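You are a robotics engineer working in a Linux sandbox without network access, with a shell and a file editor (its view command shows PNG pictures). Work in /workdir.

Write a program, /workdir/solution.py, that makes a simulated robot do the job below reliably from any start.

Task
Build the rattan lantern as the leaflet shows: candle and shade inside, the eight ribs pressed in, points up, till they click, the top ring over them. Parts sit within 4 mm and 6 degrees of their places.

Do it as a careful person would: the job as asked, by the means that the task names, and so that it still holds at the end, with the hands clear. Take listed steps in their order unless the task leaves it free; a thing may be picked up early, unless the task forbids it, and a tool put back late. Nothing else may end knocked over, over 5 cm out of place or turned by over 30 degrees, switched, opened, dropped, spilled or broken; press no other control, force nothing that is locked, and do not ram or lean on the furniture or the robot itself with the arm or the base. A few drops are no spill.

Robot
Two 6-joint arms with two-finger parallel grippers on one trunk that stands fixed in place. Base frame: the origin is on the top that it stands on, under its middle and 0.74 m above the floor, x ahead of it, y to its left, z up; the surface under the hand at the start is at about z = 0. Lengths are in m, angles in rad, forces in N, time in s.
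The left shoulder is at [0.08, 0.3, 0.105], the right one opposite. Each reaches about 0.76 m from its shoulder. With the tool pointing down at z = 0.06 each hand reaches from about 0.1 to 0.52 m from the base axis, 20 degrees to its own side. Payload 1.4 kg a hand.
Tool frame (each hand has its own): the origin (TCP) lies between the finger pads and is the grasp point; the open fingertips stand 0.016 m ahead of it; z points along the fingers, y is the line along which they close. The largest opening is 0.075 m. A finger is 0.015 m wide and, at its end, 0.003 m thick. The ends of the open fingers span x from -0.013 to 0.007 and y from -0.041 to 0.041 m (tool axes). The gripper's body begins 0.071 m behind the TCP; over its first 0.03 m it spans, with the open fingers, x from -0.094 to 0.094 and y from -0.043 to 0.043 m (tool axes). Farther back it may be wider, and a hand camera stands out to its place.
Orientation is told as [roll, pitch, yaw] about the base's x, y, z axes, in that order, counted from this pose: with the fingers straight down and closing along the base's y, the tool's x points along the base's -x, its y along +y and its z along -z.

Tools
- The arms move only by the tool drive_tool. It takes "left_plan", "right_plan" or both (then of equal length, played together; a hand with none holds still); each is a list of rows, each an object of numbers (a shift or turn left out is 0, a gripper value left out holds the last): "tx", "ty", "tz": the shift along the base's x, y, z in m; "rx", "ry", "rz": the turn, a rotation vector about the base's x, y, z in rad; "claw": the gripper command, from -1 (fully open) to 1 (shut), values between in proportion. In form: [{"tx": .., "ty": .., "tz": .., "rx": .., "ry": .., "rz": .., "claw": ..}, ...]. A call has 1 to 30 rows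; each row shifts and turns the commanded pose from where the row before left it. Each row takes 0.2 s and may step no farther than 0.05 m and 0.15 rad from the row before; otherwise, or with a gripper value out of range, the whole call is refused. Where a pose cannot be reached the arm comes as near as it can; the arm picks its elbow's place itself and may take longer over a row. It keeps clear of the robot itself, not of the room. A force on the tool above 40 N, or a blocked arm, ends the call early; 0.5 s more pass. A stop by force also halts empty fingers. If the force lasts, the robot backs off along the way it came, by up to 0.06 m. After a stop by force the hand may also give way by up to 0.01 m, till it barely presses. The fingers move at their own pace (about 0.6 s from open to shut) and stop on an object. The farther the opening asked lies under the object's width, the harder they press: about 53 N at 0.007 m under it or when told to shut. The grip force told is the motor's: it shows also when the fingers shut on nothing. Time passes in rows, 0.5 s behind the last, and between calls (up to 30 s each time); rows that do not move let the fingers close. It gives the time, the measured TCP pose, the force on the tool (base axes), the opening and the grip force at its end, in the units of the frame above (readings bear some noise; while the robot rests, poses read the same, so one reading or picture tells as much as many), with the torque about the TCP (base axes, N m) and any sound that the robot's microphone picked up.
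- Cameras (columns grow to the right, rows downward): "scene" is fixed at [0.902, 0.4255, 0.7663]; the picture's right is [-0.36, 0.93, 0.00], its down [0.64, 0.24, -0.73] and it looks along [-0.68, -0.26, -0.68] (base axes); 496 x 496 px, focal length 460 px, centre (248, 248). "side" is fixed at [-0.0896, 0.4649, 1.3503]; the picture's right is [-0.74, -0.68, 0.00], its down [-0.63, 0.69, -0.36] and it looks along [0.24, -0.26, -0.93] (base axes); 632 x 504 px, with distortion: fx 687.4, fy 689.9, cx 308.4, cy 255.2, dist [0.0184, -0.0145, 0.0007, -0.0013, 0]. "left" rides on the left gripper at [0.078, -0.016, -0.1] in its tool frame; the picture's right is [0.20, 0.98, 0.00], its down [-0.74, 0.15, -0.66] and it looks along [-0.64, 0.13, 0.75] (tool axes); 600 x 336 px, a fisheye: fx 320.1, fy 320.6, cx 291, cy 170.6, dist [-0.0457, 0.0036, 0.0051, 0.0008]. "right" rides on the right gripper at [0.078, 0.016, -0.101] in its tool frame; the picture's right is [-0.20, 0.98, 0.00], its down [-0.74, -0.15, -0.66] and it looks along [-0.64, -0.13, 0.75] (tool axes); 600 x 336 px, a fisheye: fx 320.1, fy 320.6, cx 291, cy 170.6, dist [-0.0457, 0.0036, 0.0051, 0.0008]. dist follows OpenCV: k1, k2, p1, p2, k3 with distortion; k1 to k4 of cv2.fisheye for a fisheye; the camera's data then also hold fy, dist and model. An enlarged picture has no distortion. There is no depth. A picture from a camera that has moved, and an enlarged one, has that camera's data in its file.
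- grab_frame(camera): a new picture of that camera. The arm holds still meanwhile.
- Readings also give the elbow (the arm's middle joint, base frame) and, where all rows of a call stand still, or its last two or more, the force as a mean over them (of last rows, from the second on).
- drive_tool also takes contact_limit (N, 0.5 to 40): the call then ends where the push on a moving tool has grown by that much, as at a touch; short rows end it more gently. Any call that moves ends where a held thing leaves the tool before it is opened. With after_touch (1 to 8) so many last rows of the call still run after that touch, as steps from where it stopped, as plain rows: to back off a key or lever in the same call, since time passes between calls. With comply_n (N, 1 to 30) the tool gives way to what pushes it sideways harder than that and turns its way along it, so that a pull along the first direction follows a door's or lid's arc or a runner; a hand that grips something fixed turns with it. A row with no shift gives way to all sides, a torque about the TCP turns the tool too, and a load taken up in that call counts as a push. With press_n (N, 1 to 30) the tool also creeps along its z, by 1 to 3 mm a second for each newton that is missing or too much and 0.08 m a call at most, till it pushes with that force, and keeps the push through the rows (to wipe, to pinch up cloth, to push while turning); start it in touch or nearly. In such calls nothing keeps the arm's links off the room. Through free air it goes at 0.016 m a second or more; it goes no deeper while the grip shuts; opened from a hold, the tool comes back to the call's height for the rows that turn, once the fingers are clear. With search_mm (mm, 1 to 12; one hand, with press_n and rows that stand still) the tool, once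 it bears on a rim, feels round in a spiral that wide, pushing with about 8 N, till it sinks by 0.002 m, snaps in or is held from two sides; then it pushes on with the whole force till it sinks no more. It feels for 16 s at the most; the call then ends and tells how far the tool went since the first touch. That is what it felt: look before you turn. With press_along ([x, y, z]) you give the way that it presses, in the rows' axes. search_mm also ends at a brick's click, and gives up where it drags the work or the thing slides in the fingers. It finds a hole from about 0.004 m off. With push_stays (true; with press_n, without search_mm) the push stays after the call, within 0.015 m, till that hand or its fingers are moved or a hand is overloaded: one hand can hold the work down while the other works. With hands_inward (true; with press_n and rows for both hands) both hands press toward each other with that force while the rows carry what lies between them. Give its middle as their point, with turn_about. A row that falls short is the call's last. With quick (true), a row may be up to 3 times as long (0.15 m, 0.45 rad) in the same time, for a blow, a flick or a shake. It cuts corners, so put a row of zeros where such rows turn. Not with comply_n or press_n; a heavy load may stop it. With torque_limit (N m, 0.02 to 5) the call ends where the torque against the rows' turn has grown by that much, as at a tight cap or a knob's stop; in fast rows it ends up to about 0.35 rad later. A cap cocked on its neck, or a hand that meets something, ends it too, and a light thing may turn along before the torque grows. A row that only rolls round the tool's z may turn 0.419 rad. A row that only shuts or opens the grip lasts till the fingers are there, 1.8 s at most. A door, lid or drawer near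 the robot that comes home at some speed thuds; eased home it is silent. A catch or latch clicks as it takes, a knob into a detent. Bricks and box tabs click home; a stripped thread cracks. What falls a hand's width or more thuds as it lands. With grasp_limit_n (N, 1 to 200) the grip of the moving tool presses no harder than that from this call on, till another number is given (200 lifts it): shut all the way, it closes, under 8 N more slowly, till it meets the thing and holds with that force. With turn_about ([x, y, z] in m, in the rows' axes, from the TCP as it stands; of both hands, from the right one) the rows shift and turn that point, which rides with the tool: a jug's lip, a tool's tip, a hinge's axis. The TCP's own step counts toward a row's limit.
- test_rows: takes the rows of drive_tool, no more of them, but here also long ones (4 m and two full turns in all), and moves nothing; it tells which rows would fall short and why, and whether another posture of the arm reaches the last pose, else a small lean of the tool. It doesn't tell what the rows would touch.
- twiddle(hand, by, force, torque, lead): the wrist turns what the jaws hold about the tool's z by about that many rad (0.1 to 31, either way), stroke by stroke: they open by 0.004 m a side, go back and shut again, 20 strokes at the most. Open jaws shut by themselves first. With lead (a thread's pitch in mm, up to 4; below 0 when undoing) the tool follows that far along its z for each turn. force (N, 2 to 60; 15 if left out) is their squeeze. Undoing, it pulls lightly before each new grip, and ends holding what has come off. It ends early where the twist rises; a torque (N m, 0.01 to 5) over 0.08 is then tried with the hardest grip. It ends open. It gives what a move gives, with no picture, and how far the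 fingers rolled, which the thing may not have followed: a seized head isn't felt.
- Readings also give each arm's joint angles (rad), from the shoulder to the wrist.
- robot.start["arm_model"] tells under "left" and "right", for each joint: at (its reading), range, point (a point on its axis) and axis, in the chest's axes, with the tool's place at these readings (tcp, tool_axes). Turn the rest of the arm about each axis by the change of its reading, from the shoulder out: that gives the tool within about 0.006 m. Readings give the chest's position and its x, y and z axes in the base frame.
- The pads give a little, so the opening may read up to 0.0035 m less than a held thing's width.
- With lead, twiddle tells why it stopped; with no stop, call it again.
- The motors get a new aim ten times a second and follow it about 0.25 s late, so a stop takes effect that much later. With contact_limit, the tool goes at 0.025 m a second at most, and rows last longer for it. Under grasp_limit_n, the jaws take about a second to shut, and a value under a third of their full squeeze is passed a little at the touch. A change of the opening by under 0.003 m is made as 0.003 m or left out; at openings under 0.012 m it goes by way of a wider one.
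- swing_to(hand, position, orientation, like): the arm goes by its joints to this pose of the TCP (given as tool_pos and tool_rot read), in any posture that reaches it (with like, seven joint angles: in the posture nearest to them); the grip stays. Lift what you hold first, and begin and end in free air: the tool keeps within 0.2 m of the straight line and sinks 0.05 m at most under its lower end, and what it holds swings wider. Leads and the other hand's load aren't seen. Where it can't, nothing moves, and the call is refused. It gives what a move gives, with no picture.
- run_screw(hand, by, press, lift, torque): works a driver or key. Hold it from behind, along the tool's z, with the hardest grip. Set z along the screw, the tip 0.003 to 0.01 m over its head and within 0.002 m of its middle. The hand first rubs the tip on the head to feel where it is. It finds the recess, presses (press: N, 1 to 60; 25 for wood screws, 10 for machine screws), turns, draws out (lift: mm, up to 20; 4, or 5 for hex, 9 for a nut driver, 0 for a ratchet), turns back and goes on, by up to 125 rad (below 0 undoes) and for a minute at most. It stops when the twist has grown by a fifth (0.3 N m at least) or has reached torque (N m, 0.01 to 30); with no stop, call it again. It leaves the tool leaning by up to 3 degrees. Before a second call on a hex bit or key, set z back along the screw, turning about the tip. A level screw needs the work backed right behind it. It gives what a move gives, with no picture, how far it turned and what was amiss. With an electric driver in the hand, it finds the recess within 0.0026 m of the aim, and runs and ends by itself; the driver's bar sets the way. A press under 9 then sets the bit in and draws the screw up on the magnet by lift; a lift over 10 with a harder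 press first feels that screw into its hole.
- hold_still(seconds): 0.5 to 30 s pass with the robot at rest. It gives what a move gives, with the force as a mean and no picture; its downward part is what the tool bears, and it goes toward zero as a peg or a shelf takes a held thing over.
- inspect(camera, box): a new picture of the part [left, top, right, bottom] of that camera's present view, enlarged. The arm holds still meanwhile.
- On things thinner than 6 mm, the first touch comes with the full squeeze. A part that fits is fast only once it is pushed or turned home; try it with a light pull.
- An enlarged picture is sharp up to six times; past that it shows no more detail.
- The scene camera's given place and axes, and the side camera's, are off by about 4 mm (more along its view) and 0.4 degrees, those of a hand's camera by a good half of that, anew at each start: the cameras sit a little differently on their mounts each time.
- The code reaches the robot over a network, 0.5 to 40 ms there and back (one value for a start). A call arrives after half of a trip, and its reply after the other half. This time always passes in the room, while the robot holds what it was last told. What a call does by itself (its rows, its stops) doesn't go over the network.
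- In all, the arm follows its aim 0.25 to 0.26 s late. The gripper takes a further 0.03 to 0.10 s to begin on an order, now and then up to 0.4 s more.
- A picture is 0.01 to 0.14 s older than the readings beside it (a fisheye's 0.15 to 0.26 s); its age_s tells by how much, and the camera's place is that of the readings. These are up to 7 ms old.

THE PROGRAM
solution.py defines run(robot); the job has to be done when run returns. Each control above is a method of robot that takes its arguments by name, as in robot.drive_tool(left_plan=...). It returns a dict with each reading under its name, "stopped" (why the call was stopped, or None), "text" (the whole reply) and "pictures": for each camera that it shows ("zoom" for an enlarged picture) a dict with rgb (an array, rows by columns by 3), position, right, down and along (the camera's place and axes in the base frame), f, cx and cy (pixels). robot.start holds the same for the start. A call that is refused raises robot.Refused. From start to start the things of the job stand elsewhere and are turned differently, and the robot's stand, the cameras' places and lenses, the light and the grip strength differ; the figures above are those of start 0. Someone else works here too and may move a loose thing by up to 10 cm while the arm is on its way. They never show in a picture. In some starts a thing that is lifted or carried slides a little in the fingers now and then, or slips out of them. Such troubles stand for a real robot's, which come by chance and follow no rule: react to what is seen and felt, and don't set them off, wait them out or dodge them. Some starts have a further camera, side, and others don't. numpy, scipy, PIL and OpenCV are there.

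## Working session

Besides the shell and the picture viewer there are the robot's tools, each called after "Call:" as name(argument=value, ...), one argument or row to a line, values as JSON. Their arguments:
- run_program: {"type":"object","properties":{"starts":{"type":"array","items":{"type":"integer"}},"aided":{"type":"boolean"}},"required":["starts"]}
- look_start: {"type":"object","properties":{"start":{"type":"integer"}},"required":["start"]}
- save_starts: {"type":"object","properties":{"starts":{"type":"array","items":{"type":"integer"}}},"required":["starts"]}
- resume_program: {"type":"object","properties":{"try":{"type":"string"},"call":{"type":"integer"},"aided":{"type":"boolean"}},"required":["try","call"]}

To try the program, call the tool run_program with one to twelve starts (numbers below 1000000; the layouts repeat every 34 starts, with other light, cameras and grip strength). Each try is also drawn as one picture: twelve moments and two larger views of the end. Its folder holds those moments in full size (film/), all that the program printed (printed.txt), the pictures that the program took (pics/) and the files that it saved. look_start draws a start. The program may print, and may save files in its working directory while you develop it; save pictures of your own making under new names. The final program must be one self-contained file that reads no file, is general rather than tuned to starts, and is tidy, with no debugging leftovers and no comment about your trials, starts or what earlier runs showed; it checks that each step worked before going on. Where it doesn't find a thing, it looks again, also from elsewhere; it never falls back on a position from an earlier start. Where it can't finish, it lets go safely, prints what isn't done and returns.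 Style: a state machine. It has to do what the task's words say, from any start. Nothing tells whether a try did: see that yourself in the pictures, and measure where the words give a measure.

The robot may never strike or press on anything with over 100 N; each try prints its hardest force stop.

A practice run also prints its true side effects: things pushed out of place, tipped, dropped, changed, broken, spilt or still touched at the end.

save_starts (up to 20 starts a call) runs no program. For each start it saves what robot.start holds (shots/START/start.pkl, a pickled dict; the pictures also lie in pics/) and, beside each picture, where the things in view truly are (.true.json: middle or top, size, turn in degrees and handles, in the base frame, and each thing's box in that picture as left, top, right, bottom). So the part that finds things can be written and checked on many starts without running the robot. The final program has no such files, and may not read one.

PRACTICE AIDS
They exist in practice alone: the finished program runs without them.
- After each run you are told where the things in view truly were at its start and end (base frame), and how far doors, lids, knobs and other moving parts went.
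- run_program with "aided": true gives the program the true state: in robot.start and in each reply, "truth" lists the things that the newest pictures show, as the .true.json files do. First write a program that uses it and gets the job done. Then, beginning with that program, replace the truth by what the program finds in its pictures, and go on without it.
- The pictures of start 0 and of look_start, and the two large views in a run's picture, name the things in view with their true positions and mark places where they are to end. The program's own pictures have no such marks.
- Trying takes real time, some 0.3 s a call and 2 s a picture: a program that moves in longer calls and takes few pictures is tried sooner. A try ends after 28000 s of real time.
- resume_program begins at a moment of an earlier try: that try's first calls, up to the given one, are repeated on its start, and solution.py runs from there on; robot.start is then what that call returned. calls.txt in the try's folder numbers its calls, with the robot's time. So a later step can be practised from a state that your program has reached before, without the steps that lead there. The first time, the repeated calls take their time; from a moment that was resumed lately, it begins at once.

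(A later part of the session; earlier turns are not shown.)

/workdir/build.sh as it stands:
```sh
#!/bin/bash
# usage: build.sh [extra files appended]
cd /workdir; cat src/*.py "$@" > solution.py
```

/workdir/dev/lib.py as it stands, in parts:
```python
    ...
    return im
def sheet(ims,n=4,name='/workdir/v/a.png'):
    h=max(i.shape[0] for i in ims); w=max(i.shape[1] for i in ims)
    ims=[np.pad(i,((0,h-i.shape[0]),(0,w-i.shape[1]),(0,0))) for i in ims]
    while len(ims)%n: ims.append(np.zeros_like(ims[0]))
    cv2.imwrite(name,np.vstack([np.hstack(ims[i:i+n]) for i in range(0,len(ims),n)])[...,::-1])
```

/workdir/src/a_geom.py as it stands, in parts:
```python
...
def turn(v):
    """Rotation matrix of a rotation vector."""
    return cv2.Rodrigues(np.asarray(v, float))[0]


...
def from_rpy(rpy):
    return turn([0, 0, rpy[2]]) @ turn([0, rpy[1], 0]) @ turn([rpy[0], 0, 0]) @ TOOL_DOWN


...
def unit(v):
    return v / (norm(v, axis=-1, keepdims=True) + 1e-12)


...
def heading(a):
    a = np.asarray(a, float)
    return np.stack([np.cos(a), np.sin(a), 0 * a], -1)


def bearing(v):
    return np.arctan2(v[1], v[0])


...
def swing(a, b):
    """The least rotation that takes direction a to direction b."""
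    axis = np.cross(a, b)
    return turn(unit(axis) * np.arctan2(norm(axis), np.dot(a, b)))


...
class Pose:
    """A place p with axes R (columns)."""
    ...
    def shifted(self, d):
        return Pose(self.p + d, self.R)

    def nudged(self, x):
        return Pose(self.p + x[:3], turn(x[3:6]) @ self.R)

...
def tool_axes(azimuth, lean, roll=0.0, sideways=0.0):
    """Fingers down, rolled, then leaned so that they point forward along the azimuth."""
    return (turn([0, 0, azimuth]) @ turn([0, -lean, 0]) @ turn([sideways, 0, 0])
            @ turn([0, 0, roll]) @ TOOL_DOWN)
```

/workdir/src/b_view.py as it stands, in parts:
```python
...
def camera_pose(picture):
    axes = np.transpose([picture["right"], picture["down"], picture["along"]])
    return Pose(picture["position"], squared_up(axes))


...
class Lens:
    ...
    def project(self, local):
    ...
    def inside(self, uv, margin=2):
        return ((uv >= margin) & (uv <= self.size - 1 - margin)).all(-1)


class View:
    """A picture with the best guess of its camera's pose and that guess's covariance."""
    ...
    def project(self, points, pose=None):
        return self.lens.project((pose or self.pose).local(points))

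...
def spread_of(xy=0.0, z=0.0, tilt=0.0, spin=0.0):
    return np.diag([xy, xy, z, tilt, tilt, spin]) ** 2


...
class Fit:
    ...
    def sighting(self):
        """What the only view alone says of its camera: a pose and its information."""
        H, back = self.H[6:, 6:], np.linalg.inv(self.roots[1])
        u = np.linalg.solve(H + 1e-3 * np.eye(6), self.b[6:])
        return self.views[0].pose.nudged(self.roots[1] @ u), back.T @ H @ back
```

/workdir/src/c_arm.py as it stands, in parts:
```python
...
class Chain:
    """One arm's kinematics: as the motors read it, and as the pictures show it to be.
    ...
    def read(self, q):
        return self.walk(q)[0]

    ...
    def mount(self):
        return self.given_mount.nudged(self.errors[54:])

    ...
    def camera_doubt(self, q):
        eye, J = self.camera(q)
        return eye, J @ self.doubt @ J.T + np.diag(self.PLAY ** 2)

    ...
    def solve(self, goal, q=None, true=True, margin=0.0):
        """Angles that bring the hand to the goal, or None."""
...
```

```bash
cd /workdir; cat > src/d_rig.py <<'E'
# ---------------------------------------------------------------- driving and looking

OPEN_WIDTH = 0.075
ROW_KEYS = ("tx", "ty", "tz", "rx", "ry", "rz")


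class Trouble(Exception):
    """A step did not go as planned; the text tells what was seen or felt."""


class Arm:
    def __init__(self, rig, side):
        self.rig, self.side = rig, side
        self.chain = Chain(rig.robot.start, side)
        self.foot = self.chain.points[0] * [1, 1, 0]
        self.note(rig.robot.start)
        self.aim = self.reading

    def note(self, reply):
        side = self.side
        self.reading = Pose(reply[side + "_tool_pos"], from_rpy(reply[side + "_tool_rot"]))
        self.width, self.force = reply[side + "_grip_width"], np.array(reply[side + "_force"])
        q = np.array(reply[side + "_joint angles"])[self.chain.used]
        exact = self.chain.solve(self.reading, q, true=False, margin=-0.05)
        self.q = q if exact is None else exact

    @property
    def hand(self):
        return self.chain.hand(self.q)

    def azimuth(self, point):
        return bearing(point - self.foot)

    def send(self, aims, opening=None, **options):
        """Command these read poses, one a row; the reply of the last call."""
        rows = []
        for aim in aims:
            rows.append(dict(zip(ROW_KEYS, map(float, self.aim.gap(aim)))))
            self.aim = aim
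        if opening is not None:
            rows[0]["claw"] = float(np.clip(1 - 2 * opening / OPEN_WIDTH, -1, 1))
        for first in range(0, len(rows), 30):
            plan = {self.side + "_plan": rows[first:first + 30]}
            reply = self.rig.note(self.rig.robot.drive_tool(**plan, **options))
            if reply["stopped"] or "out of reach" in reply["text"]:
                self.aim = self.reading
                break
        return reply

    def line_to(self, goal, start=None, step=0.025):
        """Angles along the straight way to the goal, or None."""
        q = self.q if start is None else start
        here = self.chain.hand(q)
        gap = here.gap(goal)
        count = int(max(norm(gap[:3]) / step, norm(gap[3:]) / 0.11)) + 1
        way = []
        for k in range(1, count + 1):
            q = self.chain.solve(here.nudged(gap * k / count), q)
            if q is None:
                return None
            way.append(q)
        return way

    def sweep_to(self, q, start=None):
        """Angles along the way by the joints, in steps that a row may take."""
        start = self.q if start is None else start
        poses = [self.chain.read(start + (q - start) * t) for t in np.linspace(0, 1, 9)]
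        gaps = np.array([a.gap(b) for a, b in zip(poses, poses[1:])])
        count = int(8 * max(norm(gaps[:, :3], axis=1).max() / 0.04,
                            norm(gaps[:, 3:], axis=1).max() / 0.125)) + 1
        return [start + (q - start) * k / count for k in range(1, count + 1)]

    def follow(self, way, opening=None, **options):
        if way is None:
            raise Trouble(f"the {self.side} arm cannot reach a pose")
        return self.send([self.chain.read(q) for q in way], opening, **options)

    def move(self, goal, step=0.025, opening=None, **options):
        return self.follow(self.line_to(goal, step=step), opening, **options)

    def grip(self, opening, **options):
        return self.send([self.aim], opening, **options)


class Rig:
    """The robot with its two arms and its cameras."""

    def __init__(self, robot):
        self.robot = robot
        self.arms = {side: Arm(self, side) for side in ("left", "right")}
        pictures = robot.start["pictures"]
        self.lenses = {name: Lens(picture) for name, picture in pictures.items()}
        self.fixed = {name: (camera_pose(picture), spread_of(0.005, 0.005, 0.007, 0.007))
                      for name, picture in pictures.items() if name not in self.arms}

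    def note(self, reply):
        for arm in self.arms.values():
            arm.note(reply)
        return reply

    def eye(self, name):
        if name in self.fixed:
            return self.fixed[name]
        arm = self.arms[name]
        return arm.chain.camera_doubt(arm.q)

    def view(self, name, picture):
        angles = self.arms[name].q if name in self.arms else None
        return View(name, picture, *self.eye(name), angles)

    def frame(self, name):
        return self.view(name, self.robot.grab_frame(camera=name)["pictures"][name])

    def zoom(self, name, points, margin=0.01):
        """An enlarged view of the space round these points; None if that is out of sight."""
        eye, lens = self.eye(name)[0], self.lenses[name]
        cloud = np.reshape(points, (-1, 1, 3)) + margin * np.vstack([np.eye(3), -np.eye(3)])
        local = eye.local(cloud.reshape(-1, 3))
        uv = lens.project(local[local[:, 2] > 0.02])
        if lens.inside(uv).sum() < 0.25 * len(local):
            return None
        low, high = np.maximum(uv.min(0), 0), np.minimum(uv.max(0), lens.size)
        side = np.minimum(max((high - low).max(), lens.size.max() / 6), lens.size)
        low = np.clip((low + high - side) / 2, 0, lens.size - side)
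        box = [int(v) for v in (*low, *(low + side))]
        return self.view(name, self.robot.inspect(camera=name, box=box)["pictures"]["zoom"])

    def learn(self, fit):
        """Better a camera's pose from a fit of its one view to something that is known."""
        view = fit.views[0]
        eye, firmness = fit.sighting()
        if view.name in self.arms:
            self.arms[view.name].chain.learn(view.angles, eye, firmness)
        else:
            pose, doubt = self.fixed[view.name]
            doubt = np.linalg.inv(np.linalg.inv(doubt) + firmness)
            self.fixed[view.name] = pose.nudged(doubt @ firmness @ pose.gap(eye)), doubt


E
cat > dev/x_common.py <<'E'
import pickle
def save(v,name):
    if v is not None: cv2.imwrite(name+'.png',v.rgb[...,::-1])
def say(tag,r,s='right'):
    extra={k:v for k,v in r.items() if k not in('pictures','truth','text') and not k.startswith(('left_','right_','chest')) and 'joints allow' not in k and v is not None}
    print(tag,r[s+'_tool_pos'],r[s+'_tool_rot'],'F',r[s+'_force'],'w',r[s+'_grip_width'],r[s+'_grip_force'],extra)
def look_pose(arm,target,az_cam,elev,dist,px=(300,85)):
    """hand poses with the camera looking at target"""
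    best=None
    eye=target+dist*(np.cos(elev)*heading(az_cam)+np.sin(elev)*UP)
    d=unit(target-eye); lens=arm.rig.lenses[arm.side]
    a=(np.array(px)-lens.centre)/lens.f; t=norm(a); ray=np.r_[np.sin(t)*a/t,np.cos(t)]
    for spin in np.arange(0,6.28,.26):
        R=turn(d*spin)@swing(ray,d)
        hand=Pose(eye,R)@arm.chain.mount.inverse
        q=arm.chain.solve(hand,margin=.05)
        if q is not None and hand.p[2]>.19 and hand.p[0]<.44:
            c=abs(q[5])*.3+abs(q[4]-1.57)
            if best is None or c<best[0]: best=(c,q)
    return best and best[1]
def raise_arms(rig):
    for a in rig.arms.values():
        h=a.hand; az=a.azimuth(h.p)
        a.move(Pose(h.p+[0,0,.025],turn(-np.cross(UP,heading(az))*rad(6))@h.R))
        a.move(Pose(h.p*[1,1,0]+[0,0,.24],turn(-np.cross(UP,heading(az))*rad(28))@h.R))
def calibrate(rig,side,B,specs):
    a=rig.arms[side]; home=a.q
    for az,el,d in specs:
        q=look_pose(a,B.p+[0,0,.023],a.azimuth(B.p)+np.pi+rad(az),rad(el),d)
        if q is None: print('no pose',az,el,d); continue
        a.follow(a.sweep_to(q)+[q])
        v=rig.zoom(side,B.at(HOLES+[0,0,.023]),.045 if not a.chain.sightings else .02)
        F=Fit([v],base_shape,B,np.zeros((6,6))); print(side,az,el,d,round(F.support,2),round(norm(F.u),1))
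        if F.support>.5: rig.learn(F)
    a.follow(a.sweep_to(home))
E
cat > dev/e3.py <<'E'
def run(robot):
    rig=Rig(robot); B=Pose([.32,.15,BOARD]); a=rig.arms['right']
    raise_arms(rig)
    for n in rig.fixed:
        F=Fit([rig.zoom(n,B.at(HOLES+[0,0,.023]),.03)],base_shape,B,np.zeros((6,6))); print(n,F.support); rig.learn(F)
    calibrate(rig,'right',B,[(0,50,.3),(30,60,.3),(-30,60,.3),(0,40,.3)])
    top=np.array([.285,-.205,.140]); R=tool_axes(a.azimuth(top),rad(45))
    g=Pose(top,R)
    q=a.chain.solve(g.shifted([0,0,.1]-.05*g.z)); a.follow(a.sweep_to(q))
    say('pre',a.move(g.shifted(-.05*g.z),opening=.03))
    save(rig.frame('right'),'p0')
    say('at',a.move(g,step=.01)); print(a.hand.p)
    save(rig.frame('right'),'p1')
    say('grip',a.grip(0))
    save(rig.zoom('side',[top],.04),'p2')
    say('lift',a.move(g.shifted([0,0,.04]),step=.01)); say('lift',a.move(g.shifted([0,0,.17])))
    save(rig.frame('right'),'p3')
    save(rig.zoom('side',[a.hand.p-[0,0,.115]],.02),'p4')
    hole=B.at(HOLES[5])+[0,0,.023]; H=Pose(hole+[0,0,.131+.004],tool_axes(a.azimuth(hole),rad(45)))
    say('over',a.move(H.shifted([0,0,.14])))
    say('hover',a.move(H)); print(a.hand.gap(H))
    save(rig.zoom('scene',[hole],.02),'p5'); save(rig.zoom('side',[hole],.02),'p6'); save(rig.zoom('scene',[hole,hole+[0,0,.15]],.02),'p7')
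    pickle.dump((a.chain.errors,rig.fixed),open('cal.pkl','wb')) if 0 else None
    print('ERR',list(map(float,np.round(a.chain.errors,5))))
    r=a.move(H.shifted([0,0,-.012]),step=.003,contact_limit=6); say('touch',r); print(a.hand.p-H.p)
    save(rig.zoom('scene',[hole],.02),'p8')
    r=a.send([a.aim]*5,press_n=20,search_mm=4,press_along=[0,0,-1]); say('search',r); print(a.hand.p-H.p); print(r['text'])
    save(rig.zoom('scene',[hole],.02),'p9')
    say('open',a.grip(.03))
    say('back',a.move(a.hand.shifted(-.05*a.hand.z)))
E
./build.sh dev/x_common.py dev/e3.py
cat > dev/show.py <<'E'
import sys,glob,cv2,numpy as np
R=sorted(glob.glob('/workdir/runs/*'))[-1] if sys.argv[1]=='last' else sys.argv[1]
n=int(sys.argv[2]); sz=int(sys.argv[3]); ims=[]
for pat in sys.argv[4:]:
  for f in sorted(glob.glob(f'{R}/{pat}.png')):
    im=cv2.imread(f); k=sz/max(im.shape[:2]); im=cv2.resize(im,None,fx=k,fy=k,interpolation=cv2.INTER_AREA)
    cv2.putText(im,f.split('/')[-1][:-4],(3,14),0,.5,(0,255,255),1); ims.append(im)
h=max(i.shape[0] for i in ims)
ims=[np.pad(i,((0,h-i.shape[0]),(0,sz-i.shape[1]),(0,0))) for i in ims]
while len(ims)%n: ims.append(np.zeros_like(ims[0]))
cv2.imwrite('/workdir/v/a.png',np.vstack([np.hstack(ims[i:i+n]) for i in range(0,len(ims),n)]))
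E
```

```text
(no output)
```

Call:
run_program(
  starts=[17],
)

```text
start 17: the program ran to its end; ended at 53 s after 33 calls; force stops 0; side effects: none; picture: runs/007_start17/film.png
truly, at the start (base frame, m): battery candle middle [0.196, 0.197, 0.047], turned -23.0 degrees; woven shade middle [0.267, 0.508, 0.062], turned -45.0 degrees; top ring middle [0.402, 0.314, 0.017], turned 92.0 degrees; cane rib middle [0.285, -0.04, 0.084], turned -90.0 degrees; cane rib middle [0.285, -0.095, 0.084], turned -90.0 degrees; cane rib middle [0.285, -0.15, 0.084], turned -90.0 degrees; cane rib middle [0.285, -0.205, 0.084], turned -90.0 degrees; cane rib middle [0.37, -0.04, 0.084], turned -90.0 degrees; cane rib middle [0.37, -0.095, 0.084], turned -90.0 degrees; cane rib middle [0.37, -0.15, 0.084], turned -90.0 degrees; cane rib middle [0.37, -0.205, 0.084], turned -90.0 degrees; lantern base middle [0.32, 0.15, 0.024], turned -90.0 degrees; lantern work board middle [0.34, 0.15, 0.018], turned -90.0 degrees; leaflet middle [0.607, 0.096, 0.133], turned -93.0 degrees; teal work t-shirt middle [0.466, 0.698, 0.046], its own corners (two of the hem, then the upper outer ends) [[0.509, 0.797, 0.002], [0.49, 0.765, 0.002], [0.426, 0.795, 0.031], [0.44, 0.794, 0.004]], the middle of its top edge [0.445, 0.64, 0.079], 12% lying open
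truly, at the end (base frame, m): battery candle middle [0.196, 0.197, 0.047], turned -23.0 degrees; woven shade middle [0.267, 0.508, 0.062], turned -45.0 degrees; top ring middle [0.402, 0.314, 0.017], turned 92.0 degrees; cane rib middle [0.285, -0.04, 0.084], turned -90.0 degrees; cane rib middle [0.285, -0.095, 0.084], turned -90.0 degrees; cane rib middle [0.285, -0.15, 0.084], turned -90.0 degrees; cane rib middle [0.335, 0.155, 0.044], turned 140.0 degrees; cane rib middle [0.37, -0.04, 0.084], turned -90.0 degrees; cane rib middle [0.37, -0.095, 0.084], turned -90.0 degrees; cane rib middle [0.37, -0.15, 0.084], turned -90.0 degrees; cane rib middle [0.37, -0.205, 0.084], turned -90.0 degrees; lantern base middle [0.32, 0.15, 0.024], turned -90.0 degrees; lantern work board middle [0.34, 0.15, 0.018], turned -90.0 degrees; leaflet middle [0.607, 0.096, 0.133], turned -93.0 degrees
.795, 0.417] F [-0.8, -1.1, 0.1] w 0.0105 52.7 {'t': 24.2}
lift [0.2902, -0.206, 0.1828] [-0.002, -0.801, 0.414] F [-0.5, 0.4, -1.3] w 0.0105 52.9 {'t': 25.8}
lift [0.2883, -0.2051, 0.3131] [-0.001, -0.799, 0.419] F [-1.0, -0.8, -1.4] w 0.0105 53.4 {'t': 27.6}
over [0.2821, 0.107, 0.3087] [0.004, -0.796, 1.087] F [-1.5, -1.8, -2.2] w 0.0105 52.5 {'t': 30.8}
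hover [0.283, 0.1094, 0.1693] [0.003, -0.791, 1.087] F [1.5, 1.7, 0.7] w 0.0105 52.9 {'t': 32.7}
[0.0005144  0.00060612 0.00018944 0.00374998 0.00017433 0.00258892]
ERR [-0.002, 0.00152, -0.00012, -0.00112, -0.00181, 0.00024, 0.0, 0.00018, -0.0, -0.00043, -4e-05, 8e-05, -9e-05, 0.00018, 6e-05, -1e-05, 0.00028, -0.00025, 6e-05, 0.00018, -8e-05, 6e-05, 4e-05, -0.00066, -2e-05, 0.00018, 2e-05, -0.00018, 3e-05, -0.00077, -2e-05, 0.00031, 1e-05, -0.0003, 9e-05, -0.00013, 0.00193, -0.00053, 0.00453, 0.00242, 0.01112, 0.0083, 0.00014, -0.00122, 0.00217, -0.00101, -0.00014, -0.00088, 0.0, -0.00036, 0.0004, 0.00037, 0.0001, 4e-05, -0.00027, 0.00164, -3e-05, -0.0015, -0.00059, -0.00115]
touch [0.2858, 0.1166, 0.1671] [0.004, -0.836, 1.089] F [0.0, 1.1, 5.1] w 0.0105 53.4 {'t': 34.2}
[ 0.00227332  0.00656446 -0.00253626]
search [0.2814, 0.1215, 0.1639] [-0.017, -0.93, 1.105] F [-0.2, -1.2, 9.3] w 0.0105 53.4 {'t': 51.2, 'the right tool went since the first touch': [-0.0026, 0.0036, -0.0008]}
[-0.00211243  0.01133211 -0.00619086]
t: 51.2
left_tool_pos: [0.3948, 0.2989, 0.2399]
left_tool_rot: [-0.009, -0.48, 0.007]
left_force: [0.4, -0.6, 0.1]
left_mean force: [0.15, 0.03, 0.05]
left_torque: [0.01, -0.02, -0.03]
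left_grip_width: 0.0751
left_grip_force: 0.1
left_joint angles: [0.0, 0.051, 0.0, 1.332, 1.279, 1.564, 0.005]
left_elbow: [0.0932, 0.2999, 0.369]
right_tool_pos: [0.2814, 0.1215, 0.1639]
right_tool_rot: [-0.017, -0.93, 1.105]
right_force: [-0.2, -1.2, 9.3]
right_mean force: [0.45, 0.81, 8.08]
right_torque: [-0.16, -0.04, 0.02]
right_grip_width: 0.0105
right_grip_force: 53.4
right_joint angles: [1.091, 0.147, 0.0, 1.756, 0.307, 1.576, -0.009]
right_elbow: [0.087, -0.248, 0.3659]
right joints allow a turn about the tool's z of: [2.094, -2.094]
the right tool went since the first touch: [-0.0026, 0.0036, -0.0008]
chest position: [-0.0, 0.0001, 0.1049]
chest axes: [[1.0, 0.0, 0.0001], [0.0, 1.0, 0.0], [-0.0001, 0.0, 1.0]]
open [0.2703, 0.103, 0.1395] [-0.009, -0.811, 1.096] F [-0.1, 0.7, 0.3] w 0.0297 0.0 {'t': 52.2}
back [0.2369, 0.0639, 0.1551] [-0.01, -0.813, 1.101] F [0.8, 0.4, 0.4] w 0.0297 0.0 {'t': 53.3}
```

```bash
cd /workdir; R=$(ls -d runs/* | tail -1); grep -v ERR $R/printed.txt | head -22; python3 dev/show.py last 5 320 'p?'
```

```text
scene 0.9025641025641026
side 0.6469960469796876
no pose 0 50 0.3
right 30 60 0.3 0.92 0.7
right -30 60 0.3 0.91 1.1
no pose 0 40 0.3
pre [0.2556, -0.2208, 0.1789] [0.005, -0.798, 0.412] F [0.5, -1.4, 0.8] w 0.0302 0.0 {'t': 21.4}
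at [0.2886, -0.2056, 0.1435] [0.0, -0.8, 0.416] F [0.8, -0.4, 0.3] w 0.0302 0.0 {'t': 23.2}
[ 0.2842732  -0.20483864  0.13926452]
grip [0.2883, -0.2054, 0.1426] [0.0, -0.795, 0.417] F [-0.8, -1.1, 0.1] w 0.0105 52.7 {'t': 24.2}
lift [0.2902, -0.206, 0.1828] [-0.002, -0.801, 0.414] F [-0.5, 0.4, -1.3] w 0.0105 52.9 {'t': 25.8}
lift [0.2883, -0.2051, 0.3131] [-0.001, -0.799, 0.419] F [-1.0, -0.8, -1.4] w 0.0105 53.4 {'t': 27.6}
over [0.2821, 0.107, 0.3087] [0.004, -0.796, 1.087] F [-1.5, -1.8, -2.2] w 0.0105 52.5 {'t': 30.8}
hover [0.283, 0.1094, 0.1693] [0.003, -0.791, 1.087] F [1.5, 1.7, 0.7] w 0.0105 52.9 {'t': 32.7}
[0.0005144  0.00060612 0.00018944 0.00374998 0.00017433 0.00258892]
touch [0.2858, 0.1166, 0.1671] [0.004, -0.836, 1.089] F [0.0, 1.1, 5.1] w 0.0105 53.4 {'t': 34.2}
[ 0.00227332  0.00656446 -0.00253626]
search [0.2814, 0.1215, 0.1639] [-0.017, -0.93, 1.105] F [-0.2, -1.2, 9.3] w 0.0105 53.4 {'t': 51.2, 'the right tool went since the first touch': [-0.0026, 0.0036, -0.0008]}
[-0.00211243  0.01133211 -0.00619086]
t: 51.2
left_tool_pos: [0.3948, 0.2989, 0.2399]
left_tool_rot: [-0.009, -0.48, 0.007]
```

View /workdir/v/a.png

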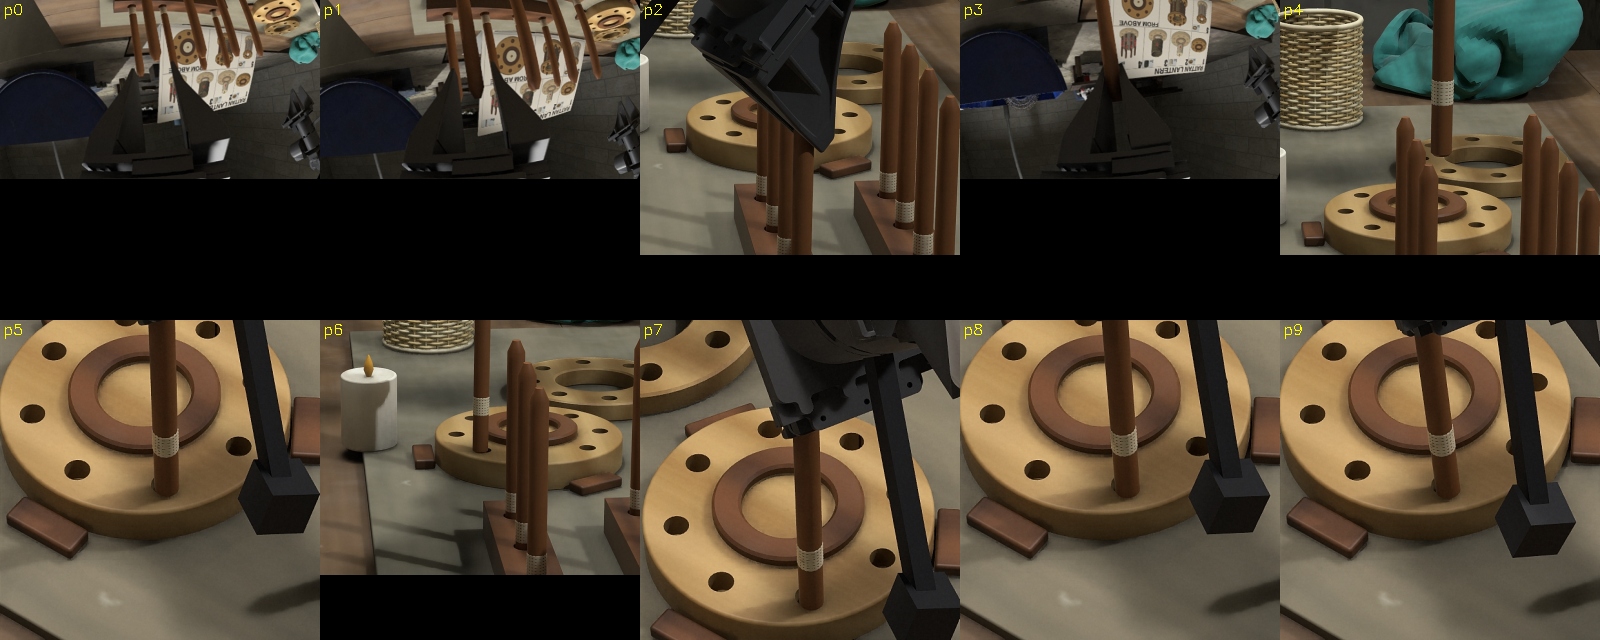

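```bash
cd /workdir && ls -la . src dev runs && wc -l src/*.py dev/*.py
```

```text
.:
total 76
drwxr-xr-x  9 agent agent  4096 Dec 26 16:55 .
drwxr-xr-x 22 root  root   4096 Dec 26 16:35 ..
-rwxr-xr-x  1 agent agent    98 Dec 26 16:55 build.sh
drwxr-xr-x  2 agent agent  4096 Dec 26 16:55 dev
drwxr-xr-x  2 agent agent  4096 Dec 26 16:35 pics
drwxr-xr-x  6 agent agent  4096 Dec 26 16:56 runs
drwxr-xr-x 56 agent agent  4096 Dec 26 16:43 shots
-rw-r--r--  1 agent agent 31647 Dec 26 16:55 solution.py
drwxr-xr-x  2 agent agent  4096 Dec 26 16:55 src
drwxr-xr-x  3 agent agent  4096 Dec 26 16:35 start0
drwxr-xr-x  2 agent agent  4096 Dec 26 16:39 v

dev:
total 80
drwxr-xr-x 2 agent agent 4096 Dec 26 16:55 .
drwxr-xr-x 9 agent agent 4096 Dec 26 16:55 ..
-rw-r--r-- 1 agent agent 1003 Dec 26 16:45 cam.py
-rw-r--r-- 1 agent agent 1690 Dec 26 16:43 e1.py
-rw-r--r-- 1 agent agent 3801 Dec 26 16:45 e2.py
-rw-r--r-- 1 agent agent 1781 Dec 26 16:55 e3.py
-rw-r--r-- 1 agent agent 3680 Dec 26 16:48 fit0.py
-rw-r--r-- 1 agent agent 1246 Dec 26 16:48 fit1.py
-rw-r--r-- 1 agent agent 1734 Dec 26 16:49 fit2.py
-rw-r--r-- 1 agent agent 1888 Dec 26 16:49 fit3.py
-rw-r--r-- 1 agent agent 1989 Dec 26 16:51 fit4.py
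-rw-r--r-- 1 agent agent 1599 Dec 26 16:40 kin.py
-rw-r--r-- 1 agent agent  951 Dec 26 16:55 lib.py
-rw-r--r-- 1 agent agent 1083 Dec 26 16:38 ov.py
-rw-r--r-- 1 agent agent  991 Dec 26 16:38 ov2.py
-rw-r--r-- 1 agent agent  679 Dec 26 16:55 show.py
-rw-r--r-- 1 agent agent  563 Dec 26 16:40 t1.py
-rw-r--r-- 1 agent agent 1062 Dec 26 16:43 t2.py
-rw-r--r-- 1 agent agent  881 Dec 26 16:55 t3.py
-rw-r--r-- 1 agent agent 1872 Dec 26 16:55 x_common.py

runs:
total 24
drwxr-xr-x 6 agent agent 4096 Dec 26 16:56 .
drwxr-xr-x 9 agent agent 4096 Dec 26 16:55 ..
drwxr-xr-x 4 agent agent 4096 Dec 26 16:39 003_start17
drwxr-xr-x 4 agent agent 4096 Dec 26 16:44 005_start17
drwxr-xr-x 4 agent agent 4096 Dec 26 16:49 006_start17
drwxr-xr-x 4 agent agent 4096 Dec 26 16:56 007_start17

src:
total 48
drwxr-xr-x 2 agent agent  4096 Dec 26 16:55 .
drwxr-xr-x 9 agent agent  4096 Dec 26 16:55 ..
-rw-r--r-- 1 agent agent  2763 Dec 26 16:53 a_geom.py
-rw-r--r-- 1 agent agent  1024 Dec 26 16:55 b2_parts.py
-rw-r--r-- 1 agent agent 12721 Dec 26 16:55 b_view.py
-rw-r--r-- 1 agent agent  5692 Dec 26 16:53 c_arm.py
-rw-r--r-- 1 agent agent  5794 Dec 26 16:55 d_rig.py
  110 src/a_geom.py
   22 src/b2_parts.py
  268 src/b_view.py
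  130 src/c_arm.py
  139 src/d_rig.py
   21 dev/cam.py
   33 dev/e1.py
   68 dev/e2.py
   30 dev/e3.py
   69 dev/fit0.py
   26 dev/fit1.py
   32 dev/fit2.py
   29 dev/fit3.py
   31 dev/fit4.py
   40 dev/kin.py
   16 dev/lib.py
   19 dev/ov.py
   14 dev/ov2.py
   11 dev/show.py
   13 dev/t1.py
   18 dev/t2.py
   16 dev/t3.py
   35 dev/x_common.py
 1190 total
```

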